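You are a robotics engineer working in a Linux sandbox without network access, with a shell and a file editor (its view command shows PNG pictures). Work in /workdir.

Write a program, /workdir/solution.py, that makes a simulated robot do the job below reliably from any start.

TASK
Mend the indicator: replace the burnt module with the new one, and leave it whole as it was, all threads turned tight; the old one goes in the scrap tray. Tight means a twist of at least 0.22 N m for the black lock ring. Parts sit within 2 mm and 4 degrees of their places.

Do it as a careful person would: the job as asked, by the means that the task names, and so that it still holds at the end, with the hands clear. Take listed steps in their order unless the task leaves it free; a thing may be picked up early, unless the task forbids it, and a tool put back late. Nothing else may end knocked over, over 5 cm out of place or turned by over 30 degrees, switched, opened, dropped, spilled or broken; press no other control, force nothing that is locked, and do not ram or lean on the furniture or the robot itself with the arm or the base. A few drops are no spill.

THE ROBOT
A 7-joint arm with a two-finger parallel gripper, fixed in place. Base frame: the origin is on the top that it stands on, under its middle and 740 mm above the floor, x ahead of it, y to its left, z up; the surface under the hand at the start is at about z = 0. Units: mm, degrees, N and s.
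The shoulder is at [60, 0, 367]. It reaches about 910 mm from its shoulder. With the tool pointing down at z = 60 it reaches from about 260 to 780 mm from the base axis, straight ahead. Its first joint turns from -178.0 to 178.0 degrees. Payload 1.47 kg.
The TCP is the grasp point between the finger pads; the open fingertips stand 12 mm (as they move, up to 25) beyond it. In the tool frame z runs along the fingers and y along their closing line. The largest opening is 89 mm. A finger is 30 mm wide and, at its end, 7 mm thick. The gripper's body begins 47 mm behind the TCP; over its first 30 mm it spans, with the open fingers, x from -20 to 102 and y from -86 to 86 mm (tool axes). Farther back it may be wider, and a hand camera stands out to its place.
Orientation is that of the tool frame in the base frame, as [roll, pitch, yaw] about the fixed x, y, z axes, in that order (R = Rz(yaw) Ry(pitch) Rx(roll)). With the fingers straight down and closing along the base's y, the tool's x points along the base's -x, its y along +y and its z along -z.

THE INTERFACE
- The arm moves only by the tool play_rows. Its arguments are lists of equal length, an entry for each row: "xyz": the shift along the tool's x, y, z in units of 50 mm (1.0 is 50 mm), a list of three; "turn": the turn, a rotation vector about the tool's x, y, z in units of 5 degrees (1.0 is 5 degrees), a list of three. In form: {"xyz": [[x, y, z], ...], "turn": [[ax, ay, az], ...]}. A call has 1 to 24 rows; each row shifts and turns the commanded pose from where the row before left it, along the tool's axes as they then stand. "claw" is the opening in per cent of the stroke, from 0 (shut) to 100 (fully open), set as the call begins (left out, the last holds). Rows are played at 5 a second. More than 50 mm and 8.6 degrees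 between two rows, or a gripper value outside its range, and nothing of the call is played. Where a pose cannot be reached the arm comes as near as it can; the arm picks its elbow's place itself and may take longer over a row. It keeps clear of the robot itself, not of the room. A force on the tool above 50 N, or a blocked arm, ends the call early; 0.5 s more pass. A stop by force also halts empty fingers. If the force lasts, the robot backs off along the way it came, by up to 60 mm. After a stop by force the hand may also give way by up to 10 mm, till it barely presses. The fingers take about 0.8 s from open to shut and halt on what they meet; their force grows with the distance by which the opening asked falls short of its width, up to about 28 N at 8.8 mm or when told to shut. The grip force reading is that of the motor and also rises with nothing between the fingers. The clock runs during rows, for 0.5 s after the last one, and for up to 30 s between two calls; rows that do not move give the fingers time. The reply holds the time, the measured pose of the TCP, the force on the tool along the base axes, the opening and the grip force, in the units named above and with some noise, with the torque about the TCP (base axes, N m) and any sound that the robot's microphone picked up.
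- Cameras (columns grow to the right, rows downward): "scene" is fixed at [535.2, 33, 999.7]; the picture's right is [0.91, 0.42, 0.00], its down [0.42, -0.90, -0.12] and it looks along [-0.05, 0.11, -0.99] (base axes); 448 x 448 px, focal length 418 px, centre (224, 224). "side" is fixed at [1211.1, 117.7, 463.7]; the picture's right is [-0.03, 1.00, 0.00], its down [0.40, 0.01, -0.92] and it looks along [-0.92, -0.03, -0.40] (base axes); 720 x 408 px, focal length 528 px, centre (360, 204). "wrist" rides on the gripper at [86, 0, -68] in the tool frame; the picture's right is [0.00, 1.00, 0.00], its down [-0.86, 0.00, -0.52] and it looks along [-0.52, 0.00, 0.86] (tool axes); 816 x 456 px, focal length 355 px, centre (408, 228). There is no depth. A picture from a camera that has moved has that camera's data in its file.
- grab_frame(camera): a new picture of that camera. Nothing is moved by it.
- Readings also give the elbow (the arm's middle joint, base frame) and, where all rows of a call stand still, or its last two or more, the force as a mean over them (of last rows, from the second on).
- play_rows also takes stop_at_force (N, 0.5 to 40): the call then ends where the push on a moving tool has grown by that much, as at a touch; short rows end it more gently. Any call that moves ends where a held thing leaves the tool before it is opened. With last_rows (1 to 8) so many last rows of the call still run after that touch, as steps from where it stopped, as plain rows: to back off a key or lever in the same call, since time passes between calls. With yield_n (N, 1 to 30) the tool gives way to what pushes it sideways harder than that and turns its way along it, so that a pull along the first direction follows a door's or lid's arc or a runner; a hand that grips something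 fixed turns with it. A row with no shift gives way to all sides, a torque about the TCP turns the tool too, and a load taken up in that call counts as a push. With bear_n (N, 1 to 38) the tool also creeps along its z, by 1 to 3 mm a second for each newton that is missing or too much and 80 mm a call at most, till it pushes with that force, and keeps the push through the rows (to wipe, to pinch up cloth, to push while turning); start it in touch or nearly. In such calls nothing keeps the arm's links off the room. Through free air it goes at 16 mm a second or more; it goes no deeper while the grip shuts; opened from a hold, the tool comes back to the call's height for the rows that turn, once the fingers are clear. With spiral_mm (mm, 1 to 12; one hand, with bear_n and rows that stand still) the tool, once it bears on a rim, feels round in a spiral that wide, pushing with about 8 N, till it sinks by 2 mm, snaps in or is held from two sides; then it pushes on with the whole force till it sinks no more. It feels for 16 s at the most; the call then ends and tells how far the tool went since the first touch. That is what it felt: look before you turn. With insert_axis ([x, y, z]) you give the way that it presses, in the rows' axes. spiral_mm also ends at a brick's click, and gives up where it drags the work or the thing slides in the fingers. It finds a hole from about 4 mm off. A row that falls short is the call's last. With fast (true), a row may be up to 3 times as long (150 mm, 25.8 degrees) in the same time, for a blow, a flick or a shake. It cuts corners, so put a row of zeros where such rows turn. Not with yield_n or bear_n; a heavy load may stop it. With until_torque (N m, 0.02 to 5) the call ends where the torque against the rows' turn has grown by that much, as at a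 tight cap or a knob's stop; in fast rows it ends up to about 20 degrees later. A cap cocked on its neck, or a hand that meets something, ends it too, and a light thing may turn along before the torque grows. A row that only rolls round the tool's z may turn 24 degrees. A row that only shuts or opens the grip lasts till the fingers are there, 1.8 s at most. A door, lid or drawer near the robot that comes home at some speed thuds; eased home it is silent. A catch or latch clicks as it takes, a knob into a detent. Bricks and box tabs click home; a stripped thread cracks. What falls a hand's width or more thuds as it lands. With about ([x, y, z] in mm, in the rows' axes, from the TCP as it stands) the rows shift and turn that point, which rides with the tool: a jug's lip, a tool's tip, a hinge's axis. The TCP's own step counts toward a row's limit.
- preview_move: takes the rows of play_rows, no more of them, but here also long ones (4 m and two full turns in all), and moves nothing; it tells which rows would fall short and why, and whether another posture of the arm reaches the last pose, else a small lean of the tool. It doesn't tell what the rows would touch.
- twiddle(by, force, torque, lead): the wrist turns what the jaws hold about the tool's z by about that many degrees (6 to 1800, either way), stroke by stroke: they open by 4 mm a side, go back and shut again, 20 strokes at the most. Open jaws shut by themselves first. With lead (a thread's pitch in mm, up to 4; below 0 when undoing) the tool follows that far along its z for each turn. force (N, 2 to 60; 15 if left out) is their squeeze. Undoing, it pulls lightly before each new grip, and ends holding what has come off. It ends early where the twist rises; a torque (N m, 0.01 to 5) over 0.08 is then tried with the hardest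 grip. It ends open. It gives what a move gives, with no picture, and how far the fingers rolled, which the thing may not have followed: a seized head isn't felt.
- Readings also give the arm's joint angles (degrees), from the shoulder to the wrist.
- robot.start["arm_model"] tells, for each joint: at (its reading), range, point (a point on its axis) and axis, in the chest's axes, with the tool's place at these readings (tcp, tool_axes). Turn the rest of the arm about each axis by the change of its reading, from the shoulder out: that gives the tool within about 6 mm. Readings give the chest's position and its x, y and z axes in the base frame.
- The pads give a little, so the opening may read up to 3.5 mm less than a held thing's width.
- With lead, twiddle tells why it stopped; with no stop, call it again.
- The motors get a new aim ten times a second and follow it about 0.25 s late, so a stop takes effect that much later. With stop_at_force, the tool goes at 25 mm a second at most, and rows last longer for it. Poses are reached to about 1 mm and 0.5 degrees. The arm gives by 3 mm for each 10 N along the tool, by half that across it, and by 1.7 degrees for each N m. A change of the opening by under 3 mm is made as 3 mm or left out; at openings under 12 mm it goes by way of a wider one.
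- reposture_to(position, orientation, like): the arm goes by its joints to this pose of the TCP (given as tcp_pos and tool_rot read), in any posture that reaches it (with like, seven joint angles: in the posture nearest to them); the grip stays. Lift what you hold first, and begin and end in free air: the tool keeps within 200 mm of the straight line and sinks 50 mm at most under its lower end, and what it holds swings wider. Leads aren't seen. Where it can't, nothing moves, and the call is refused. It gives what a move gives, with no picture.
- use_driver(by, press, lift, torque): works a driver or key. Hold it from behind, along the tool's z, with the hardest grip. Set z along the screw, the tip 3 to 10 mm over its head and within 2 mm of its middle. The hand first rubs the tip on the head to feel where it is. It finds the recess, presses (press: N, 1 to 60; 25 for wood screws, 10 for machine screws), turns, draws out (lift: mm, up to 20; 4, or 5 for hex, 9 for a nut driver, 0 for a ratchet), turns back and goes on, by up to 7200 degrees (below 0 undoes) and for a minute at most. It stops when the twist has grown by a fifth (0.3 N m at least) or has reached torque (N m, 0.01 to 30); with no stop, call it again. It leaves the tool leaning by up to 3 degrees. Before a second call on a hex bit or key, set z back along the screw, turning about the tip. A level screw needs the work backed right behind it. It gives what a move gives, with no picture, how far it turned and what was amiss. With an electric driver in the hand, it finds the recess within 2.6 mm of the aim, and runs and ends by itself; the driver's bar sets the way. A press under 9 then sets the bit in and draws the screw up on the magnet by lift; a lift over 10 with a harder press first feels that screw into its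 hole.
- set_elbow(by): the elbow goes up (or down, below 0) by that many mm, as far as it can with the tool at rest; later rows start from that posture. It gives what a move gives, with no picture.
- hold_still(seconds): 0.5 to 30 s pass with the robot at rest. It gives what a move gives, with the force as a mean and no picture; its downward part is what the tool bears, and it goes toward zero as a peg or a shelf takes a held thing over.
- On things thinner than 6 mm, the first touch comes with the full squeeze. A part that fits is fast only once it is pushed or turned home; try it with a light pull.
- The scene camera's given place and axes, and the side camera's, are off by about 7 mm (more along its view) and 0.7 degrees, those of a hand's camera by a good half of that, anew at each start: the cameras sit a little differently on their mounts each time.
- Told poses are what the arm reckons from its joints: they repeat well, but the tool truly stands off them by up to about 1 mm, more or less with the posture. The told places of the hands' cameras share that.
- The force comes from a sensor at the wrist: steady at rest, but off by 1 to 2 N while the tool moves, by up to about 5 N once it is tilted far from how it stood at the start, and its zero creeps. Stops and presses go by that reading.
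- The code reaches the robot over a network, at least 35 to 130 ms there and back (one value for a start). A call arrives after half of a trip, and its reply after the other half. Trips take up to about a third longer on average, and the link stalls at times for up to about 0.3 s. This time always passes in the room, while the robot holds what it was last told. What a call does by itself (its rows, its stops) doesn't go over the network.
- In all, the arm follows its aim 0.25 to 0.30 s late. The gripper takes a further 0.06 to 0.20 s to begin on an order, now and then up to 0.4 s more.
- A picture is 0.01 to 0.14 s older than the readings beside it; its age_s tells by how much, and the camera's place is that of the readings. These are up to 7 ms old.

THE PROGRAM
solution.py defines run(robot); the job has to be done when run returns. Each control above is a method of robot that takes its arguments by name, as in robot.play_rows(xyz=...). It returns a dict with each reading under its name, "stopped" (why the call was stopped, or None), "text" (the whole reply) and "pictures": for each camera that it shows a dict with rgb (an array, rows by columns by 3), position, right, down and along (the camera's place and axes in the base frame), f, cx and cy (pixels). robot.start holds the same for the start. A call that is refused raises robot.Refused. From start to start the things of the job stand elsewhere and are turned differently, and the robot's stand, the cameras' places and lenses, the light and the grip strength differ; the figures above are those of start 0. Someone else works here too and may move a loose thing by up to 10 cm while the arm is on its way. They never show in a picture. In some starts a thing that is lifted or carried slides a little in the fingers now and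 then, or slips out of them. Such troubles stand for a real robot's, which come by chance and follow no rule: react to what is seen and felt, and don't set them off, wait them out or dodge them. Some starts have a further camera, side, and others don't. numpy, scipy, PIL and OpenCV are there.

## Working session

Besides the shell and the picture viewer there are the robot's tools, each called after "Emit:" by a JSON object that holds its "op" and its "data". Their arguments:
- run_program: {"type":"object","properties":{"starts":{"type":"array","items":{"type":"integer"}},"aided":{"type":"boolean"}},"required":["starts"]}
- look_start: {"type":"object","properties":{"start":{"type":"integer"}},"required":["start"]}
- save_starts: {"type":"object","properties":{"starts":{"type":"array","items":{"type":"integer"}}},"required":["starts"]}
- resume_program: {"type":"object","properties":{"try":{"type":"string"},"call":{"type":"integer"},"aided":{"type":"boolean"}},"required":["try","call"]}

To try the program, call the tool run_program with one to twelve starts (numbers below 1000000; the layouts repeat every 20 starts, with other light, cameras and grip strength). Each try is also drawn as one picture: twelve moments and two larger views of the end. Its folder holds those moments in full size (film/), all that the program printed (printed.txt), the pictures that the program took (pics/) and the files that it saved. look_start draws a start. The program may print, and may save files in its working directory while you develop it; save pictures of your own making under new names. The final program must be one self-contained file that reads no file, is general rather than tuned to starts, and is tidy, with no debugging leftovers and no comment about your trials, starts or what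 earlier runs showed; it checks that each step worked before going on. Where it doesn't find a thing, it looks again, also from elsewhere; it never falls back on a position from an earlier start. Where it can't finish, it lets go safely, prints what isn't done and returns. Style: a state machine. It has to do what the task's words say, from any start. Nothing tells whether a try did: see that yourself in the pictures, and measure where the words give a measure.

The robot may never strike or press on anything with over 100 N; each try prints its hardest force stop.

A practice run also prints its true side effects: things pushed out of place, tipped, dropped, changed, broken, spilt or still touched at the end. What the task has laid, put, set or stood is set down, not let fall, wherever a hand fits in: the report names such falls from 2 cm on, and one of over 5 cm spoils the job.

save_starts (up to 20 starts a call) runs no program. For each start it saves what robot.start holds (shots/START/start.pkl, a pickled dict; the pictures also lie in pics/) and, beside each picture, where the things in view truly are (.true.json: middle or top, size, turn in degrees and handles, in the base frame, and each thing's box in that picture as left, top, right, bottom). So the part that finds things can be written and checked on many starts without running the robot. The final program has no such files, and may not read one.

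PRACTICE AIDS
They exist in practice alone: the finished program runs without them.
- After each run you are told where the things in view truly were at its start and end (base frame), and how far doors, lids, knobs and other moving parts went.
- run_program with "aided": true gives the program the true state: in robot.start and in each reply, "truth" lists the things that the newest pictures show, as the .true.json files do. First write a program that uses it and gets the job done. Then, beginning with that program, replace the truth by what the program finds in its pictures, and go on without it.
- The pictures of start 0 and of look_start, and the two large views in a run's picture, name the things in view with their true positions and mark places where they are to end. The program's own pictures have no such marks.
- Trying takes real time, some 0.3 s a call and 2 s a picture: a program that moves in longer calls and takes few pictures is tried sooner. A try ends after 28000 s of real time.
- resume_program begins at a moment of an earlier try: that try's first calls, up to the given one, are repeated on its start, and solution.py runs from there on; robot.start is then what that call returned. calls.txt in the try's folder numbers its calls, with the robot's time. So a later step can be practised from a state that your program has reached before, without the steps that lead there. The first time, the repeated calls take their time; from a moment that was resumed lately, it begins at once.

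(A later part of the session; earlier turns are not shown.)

```bash
cd /workdir && ls && wc -l src/* && cat mk.sh && cat src/g_job.py
```

```text
__pycache__
dev
mk.sh
old
pics
runs
shots
solution.py
src
start0
summ.py
  243 src/a_arm.py
  208 src/b_view.py
  183 src/c_shape.py
  203 src/d_bench.py
  189 src/e_hand.py
  216 src/f_find.py
  340 src/g_job.py
 1582 total
#!/bin/bash
# mk.sh [extra files]: builds solution.py from src/, with dev extras appended
cd /workdir && cat src/*.py "$@" > solution.py && python3 -m py_compile solution.py && wc -l solution.py


# ---------------------------------------------------------------- the job

class State(Enum):
    SURVEY = auto()
    UNSCREW = auto()
    NEXT = auto()
    LOCATE = auto()
    PICK = auto()
    PARK = auto()
    SCRAP = auto()
    SEAT = auto()
    TIGHTEN = auto()
    VERIFY = auto()
    LEAVE = auto()
    END = auto()


class Job:
    """The state machine. Its agenda lists parts, each with the state that puts it where it is to go."""

    LEAD, SWING, WAG, ASKEW, PATIENCE = 2.0, 80.0, 7.5, 4.0, 26
    NUDGES = ((0.0, 0.0), (0.0, 0.0), (-0.7, 0.0), (0.7, 0.0), (0.0, 0.7), (0.0, -0.7), (-1.3, 0.0), (1.3, 0.0))

    def __init__(self, robot):
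        self.parts = self.new, self.burnt, reflector, diffuser, self.dome, self.ring = lamp_parts()
        self.lamp, self.bin, self.spares = Lamp(self.dome), Tray('scrap tray', 'red'), Tray('spares tray', 'yellow')
        self.bench = Bench(self.lamp, (self.bin, self.spares), self.parts)
        self.robot, self.arm = robot, Arm(robot)
        self.hand = Hand(self.arm, self.bench)
        self.finder = Finder(self.hand, Eyes(self.arm))
        self.stack = [self.new, reflector, diffuser, self.dome, self.ring]
        self.agenda = [*((part, State.PARK) for part in self.stack[:0:-1]), (self.burnt, State.SCRAP),
                       *((part, State.SEAT) for part in self.stack)]
        self.untouched = {self.burnt, reflector, diffuser, self.dome}
        self.headings, self.offered, self.balked, self.in_the_way = {}, set(), set(), set()
        self.setbacks, self.placed, self.tight, self.mended = 0, False, False, False
        self.handlers = {State.SURVEY: self.survey, State.UNSCREW: self.unscrew, State.NEXT: self.next,
                         State.LOCATE: self.locate, State.PICK: self.pick, State.PARK: self.park, State.SCRAP: self.scrap,
                         State.SEAT: self.seat, State.TIGHTEN: self.tighten, State.VERIFY: self.verify, State.LEAVE: self.leave}

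    def run(self):
        state = State.SURVEY
        while state is not State.END:
            try:
                state = self.handlers[state]()
            except (Trouble, self.robot.Refused) as trouble:
                state = self.recover(state, trouble)
            if self.setbacks > self.PATIENCE and state is not State.END:
                state = State.LEAVE
        self.report()

    @property
    def part(self):
        return self.agenda[0][0]

    @property
    def goal(self):
        return self.agenda[0][1]

    def home(self, part):
        return part.standing(self.lamp.pose, Lamp.TIGHT if part is self.ring and self.tight else part.seat)

    def below(self, part):
        return self.stack[self.stack.index(part) - 1]

    def wish(self, part):
        """The heading for a part: the one it was set down with, so that it goes back turned as it was."""
        return self.headings.get(part, radial(part.centre))

    def in_seat(self, part):
        home = self.home(part)
        return apart(part.centre, home) < 2.0 and abs(part.centre[2] - home[2]) < 1.6 and tilt(part.axis) < 5.5

    def arrived(self, part, goal):
        if goal is State.PARK:
            return apart(part.centre, self.lamp.pose) > 95.0 and part not in self.in_the_way
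        if goal is State.SCRAP:
            return self.bin.pose is not None and self.bin.inside(part.centre, Tray.HALF, -8.0) and part.centre[2] < 18.0
        return self.in_seat(part)

    # ------------------------------------------------------------ states

    def survey(self):
        self.arm.open(STROKE)
        self.finder.survey()
        for part in self.untouched:
            part.centre = self.home(part)
        self.ring.centre = self.ring.standing(self.lamp.pose, Lamp.TIGHT)
        return State.UNSCREW

    def unscrew(self):
        arm, ring = self.arm, self.ring
        self.tight = False
        for _ in range(10):
            self.take_ring(-self.SWING)
            self.turn_ring(-2.0 * self.SWING, 20.0)
            before = arm.pos
            if ring.centre[2] > self.home(ring)[2] - 2.0 and not arm.feel(5.0 * UP, 4.0, 1.0):
                self.finder.take_hold(ring, ring.centre + arm.pos - before)
                self.draw_out()
                return State.PARK
        raise Trouble('the lock ring does not come off')

    def next(self):
        self.agenda.pop(0)
        self.placed = False
        if not self.agenda:
            return State.TIGHTEN
        return State.PICK if self.part in self.untouched else State.LOCATE

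    def locate(self):
        part = self.part
        self.hand.clear()
        self.arm.open(STROKE)
        if part.centre is None:
            self.finder.find_tray(self.spares)
            part.centre = part.standing(self.spares.pose, Tray.FLOOR)
        self.finder.find(part, self.wish(part), astray=not self.placed)
        if self.arrived(part, self.goal):
            return State.NEXT
        if self.placed:
            self.placed = False
            self.setback(f'the {part.name} has to be taken again')
        if part in self.offered:
            self.check_below()
        return State.NEXT if self.arrived(part, self.goal) else State.PICK

    def pick(self):
        arm, hand, part = self.arm, self.hand, self.part
        self.untouched.discard(part)
        self.in_the_way.discard(part)
        pos, heading, pitch, opening = hand.grip_pose(part, self.wish(part))
        hand.clear()
        arm.open(opening)
        hand.reach_in(pos, heading, pitch)
        hand.squeeze(part)
        self.finder.take_hold(part, part.centre - ((part.centre - arm.pos) @ arm.rot[:, 1]) * arm.rot[:, 1])
        self.draw_out()
        return self.goal

    def park(self):
        """Sets the load aside. One that has yet to be turned over gets room for the hand to lean."""
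        needed = righting(self.hand.lean)
        return self.put(self.bench.free_spots(self.arm.pos, roomy=abs(needed - np.clip(needed, *Hand.PITCHES)) > 20.0))

    def scrap(self):
        self.finder.find_tray(self.bin)
        spots = sorted(product((-22.0, 0.0, 22.0), (-18.0, 0.0, 18.0), (0.0,)), key=np.linalg.norm)
        return self.put(self.bin.place(self.bin.pose, np.array(spots)))

    def seat(self):
        """Lowers the part into the lamp; where it stops short, it is raised a little and nudged.

        All but the ring, which would bind, are wagged. One that is held askew, or won't go in, is parked and taken afresh."""
        arm, hand, part = self.arm, self.hand, self.part
        if abs(righting(hand.lean)) > self.ASKEW:
            return State.PARK
        self.offered.add(part)
        hand.hover(*self.seat_pose())
        self.finder.check_load()
        aim, heading, pitch = self.seat_pose()
        rise = self.bench.floor(self.lamp.pose) - part.seat
        for misses, nudge in enumerate(self.NUDGES):
            arm.settle(aim + turned(heading * UP) @ (*nudge, rise + 3.0), heading, pitch)
            touched = arm.feel((aim[2] - 7.0 - arm.pos[2]) * UP, 4.0, 1.0, 0.0 if part is self.ring else self.WAG)
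            rise = arm.pos[2] - aim[2]
            if touched and rise < part.slack + 0.3 * misses:
                arm.settle(aim + rise * UP, heading, pitch)
                hand.release()
                part.centre, part.axis, self.headings[part], self.placed = self.home(part), UP, heading, True
                return State.LOCATE
        self.draw_out()
        self.setback(f'the {part.name} does not go into its seat', 2)
        self.check_below()
        return State.PARK

    def tighten(self):
        """Runs the ring down until the twist rises, then turns it tight. Pads that slip are asked for a little less."""
        self.ring.centre, self.ring.axis = at(self.lamp.pose, self.ring.centre[2]), UP
        twist = 0.44
        for _ in range(14):
            self.take_ring(self.SWING)
            if self.turn_ring(2.0 * self.SWING, 10.0, until_torque=0.15):
                self.tight = self.turn_tight(twist)
                if self.tight:
                    return State.VERIFY
                twist = max(0.3, twist - 0.04)
        raise Trouble('the lock ring does not get tight')

    def verify(self):
        self.arm.open(STROKE)
        self.hand.clear()
        for part in (self.ring, self.dome):
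            part.centre = self.home(part)
            self.finder.find(part, self.wish(part))
        self.mended = self.in_seat(self.ring) and self.in_seat(self.dome)
        if self.mended:
            return State.LEAVE
        self.setback('the lock ring is tight, but the lamp does not look shut')
        self.ring.centre, self.ring.axis = at(self.lamp.pose, self.ring.centre[2]), UP
        self.agenda = [(self.ring, State.PARK), (self.dome, State.SEAT), (self.ring, State.SEAT)]
        return State.UNSCREW

    def leave(self):
        """Lets go of what is still held, once it rests on something, and takes the hand well up."""
        arm = self.arm
        if self.hand.load is not None:
            with suppress(Trouble):
                self.hand.hover(*self.hand.put_pose(self.bench.free_spots(arm.pos), radial(arm.pos)))
            arm.feel(-arm.pos[2] * UP, 3.0, 2.0)
            self.hand.release()
        arm.open(arm.width + 14.0)
        if self.lamp.pose is not None:
            self.hand.hover(at(self.lamp.pose, 250.0), radial(self.lamp.pose), 0.0)
        return State.END

    # ------------------------------------------------------------ their moves

    def take_ring(self, swing):
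        """Shuts the fingers on the lock ring, wherever it is on its thread."""
        arm, ring = self.arm, self.ring
        pos, heading = ring.centre + (fingertip(ring.width) - ring.bite) * UP, radial(ring.centre) + swing
        arm.open(2.0 * ring.shape.radius + 14.0)
        if arm.skew > 50.0 or np.linalg.norm(arm.pos - pos) > 7.0:
            self.hand.reach_in(pos, heading, 0.0)
        arm.settle(pos, heading)
        self.hand.squeeze(ring)

    def turn_ring(self, angle, step, **options):
        """Turns the gripped ring, clockwise if angle is above zero; tells whether the twist stopped it."""
        arm, ring = self.arm, self.ring
        before = arm.heading
        stopped = arm.screw(angle, self.LEAD, step, **options)
        foot = ring.centre[2] - ring.shape.height / 2 + self.LEAD * wrap(arm.heading - before) / 360.0
        ring.centre = ring.standing(ring.centre, np.clip(foot, Lamp.TIGHT, ring.seat))
        return stopped

    def turn_tight(self, twist):
        """Turns the ring on in small steps; tells whether the mean of the last readings has reached twist."""
        readings = [0.0] * 3
        while len(readings) < 22:
            self.turn_ring(1.5, 1.5)
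            readings.append(self.arm.twist)
            if np.mean(readings[-4:]) > twist:
                return True
        return False

    def draw_out(self):
        """Lifts the load slowly clear of what it sits on or round, so that it drags nothing along."""
        centre = self.hand.load_pose()[0]
        depth = self.bench.floor(centre) + 3.0 - centre[2] + self.part.shape.height / 2
        if depth > 5.0 and self.arm.feel(depth * UP, 15.0, 1.0):
            raise Trouble(f'the {self.part.name} sticks')

    def seat_pose(self):
        """The hand's pose at which its load stands upright in the lamp, midway between its axis and the part below."""
        part, heading, pitch = self.part, radial(self.lamp.pose), righting(self.hand.lean)
        home = self.home(part)
        if part is not self.new:
            home = (home + at(self.below(part).centre, home[2])) / 2
        return home - attitude(heading, pitch) @ self.hand.offset, heading, pitch

    def put(self, spots):
        hand, part, wish = self.hand, self.part, radial(spots[0])
        hand.hover(*hand.put_pose(spots, wish))
        self.finder.check_load()
        pos, heading, pitch = hand.put_pose(spots, wish)
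        if not hand.lower(pos, heading, pitch):
            return self.balk(pos)
        hand.release()
        part.centre, part.axis = part.standing(part.centre, self.bench.floor(part.centre, part)), UP
        self.headings[part], self.placed = heading, True
        return State.NEXT if self.arrived(part, self.goal) and self.finder.shows(part) else State.LOCATE

    # ------------------------------------------------------------ setbacks

    def setback(self, what, weight=1):
        print(what)
        self.setbacks += weight

    def recover(self, state, trouble):
        self.setback(f'{state.name.lower()}: {trouble}', getattr(trouble, 'cost', 1))
        if state is State.LEAVE:
            return State.END
        if isinstance(trouble, Dropped):
            self.hand.lose()
        if isinstance(trouble, Hemmed):
            self.make_room()
        if self.hand.load is not None:
            self.check_below()
            return State.PARK
        if isinstance(trouble, Missing) and state is State.LOCATE and self.part in self.stack[1:-1]:
            self.agenda.insert(0, (self.stack[self.stack.index(self.part) + 1], State.PARK))
            return self.lift_off()
        return state if state in (State.SURVEY, State.UNSCREW, State.TIGHTEN, State.VERIFY) else State.LOCATE

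    def make_room(self):
        """Parks the loose parts that lie right next to the one that is wanted somewhere else."""
        self.in_the_way = {other for other in self.part.screens(self.part.centre)
                           if other is not self.burnt and apart(other.centre, self.lamp.pose) > 40.0}
        self.agenda[:0] = [(other, State.PARK) for other in self.stack if other in self.in_the_way]

    def check_below(self):
        """A part that has failed to go in may have upset the one under it; so it is parked, and that one is looked at first."""
        part = self.part
        self.offered.discard(part)
        if self.goal is State.SEAT and part is not self.new:
            self.agenda[:0] = [(part, State.PARK), (self.below(part), State.SEAT)]

    def balk(self, pos):
        """A load that stops short of pos is tried elsewhere. If it does so again, what is stuck in it is pushed home."""
        part = self.part
        self.setback(f'the {part.name} does not land where it should')
        self.bench.blocked.append(self.hand.load_pose()[0])
        if part not in self.balked or part not in self.stack[2:]:
            self.balked.add(part)
            return State.PARK
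        self.arm.feel(min(pos[2] - self.arm.pos[2], 0.0) * UP, 15.0, 1.0)
        self.hand.release()
        part.centre = part.standing(part.centre, max(0.0, part.seat - self.below(part).seat))
        self.check_below()
        return self.lift_off()

    def lift_off(self):
        """The part seems to have carried off the one below it, so it is moved on to lay that bare."""
        below = self.below(self.part)
        below.centre, below.axis = below.standing(self.part.centre, 0.0), UP
        self.untouched.discard(below)
        return State.PICK

    def report(self):
        for part, goal in self.agenda:
            print(f'not done: {goal.name.lower()} the {part.name}')
        print('the indicator is mended' if self.mended else 'not done: the lock ring is not seen to be home and tight')


def run(robot):
    Job(robot).run()
```

```bash
cd /workdir && cat src/a_arm.py src/b_view.py
```

```text
"""Replaces the burnt module of an indicator lamp.

The hand camera is calibrated on the indicator's plate. Every part is then found by laying its
outline on the pictures, and a state machine strips the lamp and builds it up again.
"""
from contextlib import suppress
from enum import Enum, auto
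from functools import cache, cached_property
from itertools import chain, product

import cv2
import numpy as np
from numpy.lib.stride_tricks import sliding_window_view
from scipy import ndimage
from scipy.spatial.transform import Rotation

UP = np.array([0.0, 0.0, 1.0])
SHOULDER = np.array([60.0, 0.0, 367.0])
FLANGE = 247.0
STROKE = 89.0
HIGH = 340.0


class Trouble(Exception):
    """A step did not work; the state machine may try it again, at the cost of so much of its patience."""

    cost = 1


class Missing(Trouble):
    """A thing was not found, from any side."""

    cost = 7


class Hemmed(Trouble):
    """There is no room for the fingers round a part."""

    cost = 3


class Dropped(Trouble):
    """The held part has left the fingers."""


# ---------------------------------------------------------------- geometry

def wrap(angle):
    return (angle + 180.0) % 360.0 - 180.0


def first(items):
    return items[0]


def at(xy, z):
    """Places at the level z."""
    xy = np.asarray(xy, float)[..., :2]
    return np.concatenate([xy, np.broadcast_to(z, xy.shape[:-1])[..., None]], axis=-1)


def apart(here, there):
    """Distance across the table."""
    return np.linalg.norm(np.asarray(here)[..., :2] - np.asarray(there)[..., :2], axis=-1)


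def direction(heading, lean=90.0):
    """The unit vector that leans from the vertical towards heading."""
    heading, lean = np.radians([heading, lean])
    return np.array([np.sin(lean) * np.cos(heading), np.sin(lean) * np.sin(heading), np.cos(lean)])


def bearing(vector):
    return float(np.degrees(np.arctan2(vector[1], vector[0])))


def tilt(axis):
    return float(np.degrees(np.arccos(np.clip(axis[2], -1.0, 1.0))))


def radial(pos):
    return bearing(pos[:2] - SHOULDER[:2])


def turned(rotvec):
    return Rotation.from_rotvec(rotvec, degrees=True).as_matrix()


def frame(axis):
    """Some axes whose z is axis."""
    side = np.cross([0.0, 1.0, 0.0] if abs(axis[1]) < 0.9 else [1.0, 0.0, 0.0], axis)
    side /= np.linalg.norm(side)
    return np.stack([side, np.cross(axis, side), axis], axis=1)


# ---------------------------------------------------------------- the arm

def attitude(heading, pitch=0.0):
    """Tool axes with a level closing line; the camera lies towards heading, and pitch raises it."""
    return Rotation.from_euler('ZYX', [heading, -pitch, 180.0], degrees=True).as_matrix()


def within_reach(pos, heading, pitch):
    """Whether the arm takes a pose with its joints well inside their ranges."""
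    flange = pos - FLANGE * attitude(heading, pitch)[:, 2] - SHOULDER
    return np.hypot(*flange[:2]) > 232.0 and np.linalg.norm(flange) < 700.0 and abs(wrap(heading - radial(pos))) < 111.0


def route(start, end, step):
    """Poses on a way that bends round the shoulder; the wrist never rolls through its dead zone."""
    start, end = (np.array([apart(pos, SHOULDER), radial(pos), pos[2], wrap(heading - radial(pos)), pitch])
                  for pos, heading, pitch in (start, end))
    way = end - start
    way[1] = wrap(way[1])
    length = np.linalg.norm([way[0], np.radians(way[1]) * max(start[0], end[0]), way[2]])
    count = int(np.ceil(max(1.0, length / step, np.hypot(way[1] + way[3], way[4]) / 7.5)))
    return [(at(SHOULDER + radius * direction(angle), z), angle + roll, pitch)
            for radius, angle, z, roll, pitch in np.linspace(start, start + way, count + 1)[1:]]


def fingertip(width):
    """How far the fingertips stand beyond the TCP at an opening."""
    return float(np.interp(width, [22, 32, 40, 48, 58, 70, 89], [25.6, 25.2, 24.6, 23.5, 21.8, 19.0, 12.5]))


def finger_boxes(width, tip, grow=0.0):
    """Boxes (low, high) in the tool frame that hold the fingers."""
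    boxes = []
    for half, thick, near, far in ((15.0, 7.5, 0.0, 15.0), (16.0, 13.0, 15.0, 39.0), (18.0, 36.0, 39.0, 73.0)):
        for side in (-1.0, 1.0):
            inner, outer = side * width / 2, side * (width / 2 + thick + grow)
            boxes.append((np.array([-half - grow, min(inner, outer), tip - far]),
                          np.array([half + grow, max(inner, outer), tip - near + grow])))
    return boxes


def box_points(boxes, spacing):
    """Points on the lower face and the two x faces of each box."""
    points = []
    for low, high in boxes:
        x, y, z = (np.linspace(a, b, int((b - a) / spacing) + 2) for a, b in zip(low, high))
        points += product(x, y, z[-1:])
        points += product(x[[0, -1]], y, z[:-1:2])
    return np.array(points)


BODY = box_points([((-20.0, -86.0, -77.0), (102.0, 86.0, -47.0)), ((-55.0, -60.0, -260.0), (115.0, 60.0, -77.0))], 16.0)


class Arm:
    """Moves in base coordinates, reckoned from the measured pose."""

    def __init__(self, robot):
        self.robot = robot
        self.held_width = None
        self.read(robot.start)

    @property
    def pose(self):
        return self.pos, self.heading, self.pitch

    @property
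    def skew(self):
        """How far the elbow or the wrist has wandered to one side, where the arm is less exact and may get stuck."""
        return max(abs(self.joints[2]), abs(self.joints[4]))

    def read(self, reply):
        self.pos = np.array(reply['tcp_pos'], float)
        self.rot = Rotation.from_euler('xyz', reply['tool_rot'], degrees=True).as_matrix()
        self.pitch, self.heading = -reply['tool_rot'][1], reply['tool_rot'][2]
        self.width = reply['grip_width']
        self.twist = reply['wrist_torque'][2]
        self.joints = reply['joint angles']
        stop = reply.get('stopped') or ''
        if self.held_width is not None and ('left the tool' in stop or self.width < 0.3 * self.held_width):
            self.held_width = None
            raise Dropped('it slipped out of the fingers')
        return stop

    def play(self, xyz, turn, **options):
        """Plays up to 24 rows; tells whether a stop that was asked for ended them."""
        stop = self.read(self.robot.play_rows(xyz=xyz, turn=turn, **options))
        if stop and 'asked' not in stop:
            raise Trouble(stop)
        return bool(stop)

    def move(self, pos, heading, pitch=0.0, step=30.0, **options):
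        poses = route(self.pose, (pos, heading, pitch), step)
        for begin in range(0, len(poses), 23):
            here, rot, xyz, turn = self.pos, self.rot, [], []
            for there, *angles in poses[begin:begin + 23]:
                goal = attitude(*angles)
                xyz.append((rot.T @ (there - here) / 50.0).tolist())
                turn.append((Rotation.from_matrix(rot.T @ goal).as_rotvec(degrees=True) / 5.0).tolist())
                here, rot = there, goal
            if self.play(xyz + [[0, 0, 0]], turn + [[0, 0, 0]], **options):
                return True
        return False

    def settle(self, pos, heading, pitch=0.0):
        """Corrects the pose until it reads as near to pos as the arm's steps allow."""
        for within in (0.35, 0.4, 0.45, 0.55, 0.65, 0.8, 1.0, 2.0):
            if apart(self.pos, pos) < within and abs(self.pos[2] - pos[2]) < 0.6 + within \
                    and max(abs(wrap(self.heading - heading)), abs(self.pitch - pitch)) < 0.6 + within:
                return
            self.move(pos, heading, pitch, step=15.0)
        raise Trouble('the arm does not reach its aim')

    def feel(self, shift, force, step, wag=0.0):
        """Goes straight by shift until the tool is pushed back with force; tells whether it was.

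        With wag it twists to and fro about the vertical, by so much a row, so that friction doesn't jam a close fit."""
        count = int(np.ceil(np.linalg.norm(shift) / step))
        row = (self.rot.T @ shift / max(count, 1) / 50.0).tolist()
        turns = [(sign * wag / 5.0 * self.rot[2]).tolist() for sign in (1, 1, -1, -1, -1, -1, 1, 1) * 3]
        chunks = [min(24, count - done) for done in range(0, count, 24)]
        return any(self.play([row] * rows, turns[:rows], stop_at_force=force) for rows in chunks)

    def screw(self, angle, lead, step, **options):
        """Rolls about the tool's z, clockwise from above, and advances by lead for each turn."""
        count = int(np.ceil(abs(angle) / step))
        part = angle / count
        return self.play([[0, 0, lead * part / 360.0 / 50.0]] * count, [[0, 0, part / 5.0]] * count, **options)

    def open(self, width):
        self.held_width = None
        self.play([[0, 0, 0]], [[0, 0, 0]], claw=min(100.0, 100.0 * width / STROKE))

    def shut(self):
        self.play([[0, 0, 0]], [[0, 0, 0]], claw=0.0)

    def rest(self):
        self.read(self.robot.hold_still(seconds=0.5))

    def unfold(self, heading):
        """Goes high up, into the posture with the elbow up and the wrist in the middle of its range."""
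        pos = at(SHOULDER + 400.0 * direction(heading), HIGH)
        self.move(at(self.pos, max(HIGH, self.pos[2])), self.heading, self.pitch)
        try:
            self.read(self.robot.reposture_to(position=pos.tolist(), orientation=[180.0, 0.0, heading],
                                              like=[heading, -15.0, 0.0, 130.0, 0.0, 65.0, 0.0]))
        except self.robot.Refused:
            self.move(pos, heading)


# ---------------------------------------------------------------- pictures

def crosses_box(eye, points, low, high):
    """Which lines of sight from eye to points pass through a box."""
    way = points - eye
    way = np.where(np.abs(way) < 1e-9, 1e-9, way)
    lower, upper = (low - eye) / way, (high - eye) / way
    enter, leave = np.minimum(lower, upper).max(axis=-1), np.maximum(lower, upper).min(axis=-1)
    return (enter < leave) & (enter < 1.0) & (leave > 0.0)


def firmness(slope):
    """Between 0 for the picture's grain and 1 for a clear edge."""
    return np.clip((slope - 0.12) / 0.45, 0.0, 1.0)


def shades(rgb):
    """Hue, vividness and brightness, and which pixels have the colour of the mat."""
    hue, vivid, bright = cv2.split(cv2.cvtColor(rgb / 255.0, cv2.COLOR_RGB2HSV))
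    return hue, vivid, bright, (hue > 145) & (hue < 203) & (vivid > 0.2) & (bright > 0.08)


def balanced(rgb):
    """Takes the colour cast out of a picture and brightens a dim one, going by the mat where it has no sheen."""
    small = cv2.resize(rgb, None, fx=0.25, fy=0.25, interpolation=cv2.INTER_AREA)
    _, vivid, _, mat = shades(small)
    if mat.mean() < 0.2:
        return rgb
    green = np.median(small[mat & (vivid >= np.median(vivid[mat]))], axis=0)
    return rgb * np.float32((0.5, 1.0, 0.94) / green * np.clip(80.0, green[1], 1.7 * green[1]))


class View:
    """One picture with its camera; hand is the pose and opening of the gripper that carries the camera."""

    def __init__(self, picture, eye=None, hand=None):
        self.rgb = balanced(np.asarray(picture['rgb'], np.float32))
        self.tone = cv2.GaussianBlur(np.sqrt(self.rgb + 12.0), (0, 0), 0.7)
        self.f, self.middle = picture['f'], np.array([picture['cx'], picture['cy']]) - 0.5
        self.told_eye = np.array(picture['position'] if eye is None else eye, float)
        self.told_axes = np.array([picture[name] for name in ('right', 'down', 'along')], float)
        self.hand = hand
        self.remount(np.zeros(6))

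    @cached_property
    def coarse(self):
        """The same view at half the size, in which a rough guess still meets the edges."""
        right, down, along = self.axes
        cx, cy = (self.middle + 0.5) / 2
        rgb = cv2.resize(self.rgb, None, fx=0.5, fy=0.5, interpolation=cv2.INTER_AREA)
        return View(dict(rgb=rgb, f=self.f / 2, cx=cx, cy=cy, right=right, down=down, along=along), self.eye, self.hand)

    def remount(self, mount):
        """Corrects the camera by a shift and a turn in its own axes."""
        self.eye = self.told_eye + mount[:3] @ self.told_axes
        self.axes = turned(mount[3:]) @ self.told_axes

    def project(self, points):
        local = (points - self.eye) @ self.axes.T
        return self.middle + self.f * local[..., :2] / np.maximum(local[..., 2:], 1e-3)

    def cast(self, pixels, z):
        """Where the rays through pixels meet the level z."""
        rays = (pixels - self.middle) / self.f @ self.axes[:2] + self.axes[2]
        return self.eye + rays * (z - self.eye[2]) / np.minimum(rays[..., 2:], -1e-3)

    def scale(self, point):
        """Pixels for each mm at a point."""
        return self.f / max((point - self.eye) @ self.axes[2], 40.0)

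    def sample(self, image, pixels):
        """The image's values at rows of pixels; zero outside it."""
        return cv2.remap(image, np.clip(pixels, -9.0, 9000.0).astype(np.float32), None, cv2.INTER_LINEAR)

    def sees(self, points):
        """Which points lie in the picture and are not behind a finger."""
        pixels = self.project(points)
        seen = np.all((pixels > 4.0) & (pixels < np.array(self.rgb.shape[1::-1]) - 5.0), axis=-1)
        if self.hand is not None:
            pos, rot, width = self.hand
            eye, local = (self.eye - pos) @ rot, (points - pos) @ rot
            for low, high in finger_boxes(width - 0.6, fingertip(width), 1.8):
                seen &= ~crosses_box(eye, local, low, high)
        return seen

    @cached_property
    def colours(self):
        hue, vivid, bright, mat = shades(cv2.GaussianBlur(self.rgb, (0, 0), 0.8))
        usual = np.median(bright[mat]) if mat.any() else 0.35
        masks = {'mat': mat,
                 'amber': (hue > 16) & (hue < 37) & (vivid > 0.5) & (bright > 0.28),
                 'yellow': (hue > 38) & (hue < 75) & (vivid > 0.42) & (bright > 0.15),
                 'red': ((hue < 12) | (hue > 345)) & (vivid > 0.42) & (bright > 0.15),
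                 'pale': (vivid < 0.27) & (bright > 0.85 * usual),
                 'dark': ~mat & (vivid < 0.55) & (bright < 1.15 * usual)}
        return {name: mask.astype(np.float32) for name, mask in masks.items()}

    @cached_property
    def field(self):
        """Edges as vectors at twice their normal's angle, so that clutter cancels along a line."""
        dx, dy = (cv2.Sobel(self.tone, -1, *order) / 8.0 for order in ((1, 0), (0, 1)))
        xx, yy, xy = (cv2.GaussianBlur(part.sum(axis=2), (0, 0), 0.6) for part in (dx * dx, dy * dy, dx * dy))
        return np.stack([xx - yy, 2.0 * xy], axis=2) * (firmness(np.sqrt(xx + yy)) / (xx + yy + 1e-9))[..., None]

    def normals(self, points, tangents):
        pixels = self.project(points)
        along = self.project(points + 0.1 * tangents) - pixels
        return pixels, along[:, ::-1] * [1.0, -1.0] / (np.linalg.norm(along, axis=1, keepdims=True) + 1e-9)

    def scan(self, points, tangents, reach):
        """Slides model lines over the picture; gives the share of them on edges at best, and that shift."""
        seen = self.sees(points)
        if seen.sum() < max(10, 0.4 * len(points)):
            return 0.0, np.zeros(2)
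        pixels, normals = self.normals(points[seen], tangents[seen])
        cells, reach = np.round(pixels).astype(int), int(reach)
        low, high = cells.min(axis=0), cells.max(axis=0)
        patch = cv2.warpAffine(self.field, np.float32([[1, 0, reach - low[0]], [0, 1, reach - low[1]]]),
                               tuple((high - low + 2 * reach + 1).tolist()), flags=cv2.INTER_NEAREST)
        windows = sliding_window_view(patch, (2 * reach + 1,) * 2, axis=(0, 1))[tuple((cells - low).T[::-1])]
        wanted = np.stack([normals[:, 0] ** 2 - normals[:, 1] ** 2, 2.0 * normals.prod(axis=1)], axis=1)
        scores = np.tensordot(wanted.astype(np.float32), windows, 2) / max(len(cells), 0.75 * len(points))
        row, column = np.unravel_index(scores.argmax(), scores.shape)
        return float(scores[row, column]), np.array([column - reach, row - reach], float)

    def edges(self, points, tangents, reach):
        """For points of model lines: the nearest edge across each, its normal and its firmness."""
        pixels, normals = self.normals(points, tangents)
        steps = np.arange(-np.ceil(2 * reach) - 2, np.ceil(2 * reach) + 3) / 2.0
        line, along = pixels[:, None] + steps[:, None] * normals[:, None], normals[:, None, ::-1] * [-1.0, 1.0]
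        colour = sum(self.sample(self.tone, line + s * along) for s in (-1.2, 0.0, 1.2)) / 3.0
        slope = np.linalg.norm(colour[:, 2:] - colour[:, :-2], axis=2)
        before, peak, after = slope[:, :-2], slope[:, 1:-1], slope[:, 2:]
        merit = (peak >= before) * (peak > after) * np.sqrt(np.minimum(peak, 2.5)) * np.exp(-(steps[2:-2] / reach) ** 2)
        pick = np.arange(len(points)), merit.argmax(axis=1)
        bend = np.minimum(before[pick] - 2 * peak[pick] + after[pick], -1e-6)
        offsets = steps[2:-2][pick[1]] + 0.25 * np.clip((before[pick] - after[pick]) / bend, -1, 1)
        return pixels + offsets[:, None] * normals, normals, firmness(peak[pick]) * (merit[pick] > 0)

    def cover(self, points):
        """A mask of all that lies within the outline of points."""
        mask = np.zeros(self.rgb.shape[:2], np.uint8)
        hull = cv2.convexHull(np.round(np.clip(self.project(points), -3000, 3000)).astype(np.int32))
        return cv2.fillConvexPoly(mask, hull, 1) > 0

    def patches(self, mask, z, least, most):
        """The middles, at the level z, of the mask's patches whose area in square mm lies between two limits."""
        _, _, stats, pixels = cv2.connectedComponentsWithStats(mask.astype(np.uint8))
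        return [middle for middle, area in zip(self.cast(pixels[1:], z), stats[1:, cv2.CC_STAT_AREA])
                if least < area / self.scale(middle) ** 2 < most and apart(middle, SHOULDER) < 900.0]


class Eyes:
    """Takes pictures. The hand camera's place is reckoned from the TCP and corrected by mount."""

    def __init__(self, arm):
        self.arm, self.mount = arm, np.zeros(6)
        self.lever = None

    def look(self):
        arm = self.arm
        arm.rest()
        picture = arm.robot.grab_frame(camera='wrist')['pictures']['wrist']
        axes = np.array([picture[name] for name in ('right', 'down', 'along')], float)
        if self.lever is None:
            self.lever = axes @ (picture['position'] - arm.pos)
        view = View(picture, arm.pos + self.lever @ axes, (arm.pos, arm.rot, arm.width))
        view.remount(self.mount)
        return view

    def overview(self):
        return View(self.arm.robot.grab_frame(camera='scene')['pictures']['scene'])


def align(views, lines, place, spread, reaches, start=None):
    """Fits parameters so that model lines lie on the edges of the views.

    lines(values, view) gives points and tangents in the model's own frame, and place(values, view, points)
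    puts such points into the base frame. spread tells how far each parameter may stray from start."""
    spread = np.array(spread, float)
    values = start = np.zeros(len(spread)) if start is None else start
    for reach in reaches:
        matches = []
        for view in views:
            points, tangents = lines(values, view)
            world = place(values, view, points)
            tangents, seen = place(values, view, points + tangents) - world, view.sees(world)
            if seen.sum() >= 8:
                matches.append((view, points[seen], *view.edges(world[seen], tangents[seen], reach)))
        if not matches:
            break

        def misses(trial):
            return np.concatenate([((view.project(place(trial, view, points)) - found) * normals).sum(axis=1)
                                   for view, points, found, normals, _ in matches])

        trust = np.concatenate([match[4] for match in matches])
        miss = misses(values)
        slope = np.stack([(misses(values + 0.01 * unit) - miss) / 0.01 for unit in np.eye(len(values))], axis=1)
        step = np.zeros(len(values))
        for _ in range(4):
            weight = trust / (1.0 + ((miss + slope @ step) / (0.3 * reach)) ** 2) ** 2
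            step = -np.linalg.solve(slope.T @ (weight[:, None] * slope) + np.diag(spread ** -2),
                                    slope.T @ (weight * miss) + (values - start) / spread ** 2)
        values = values + step
    return values
```

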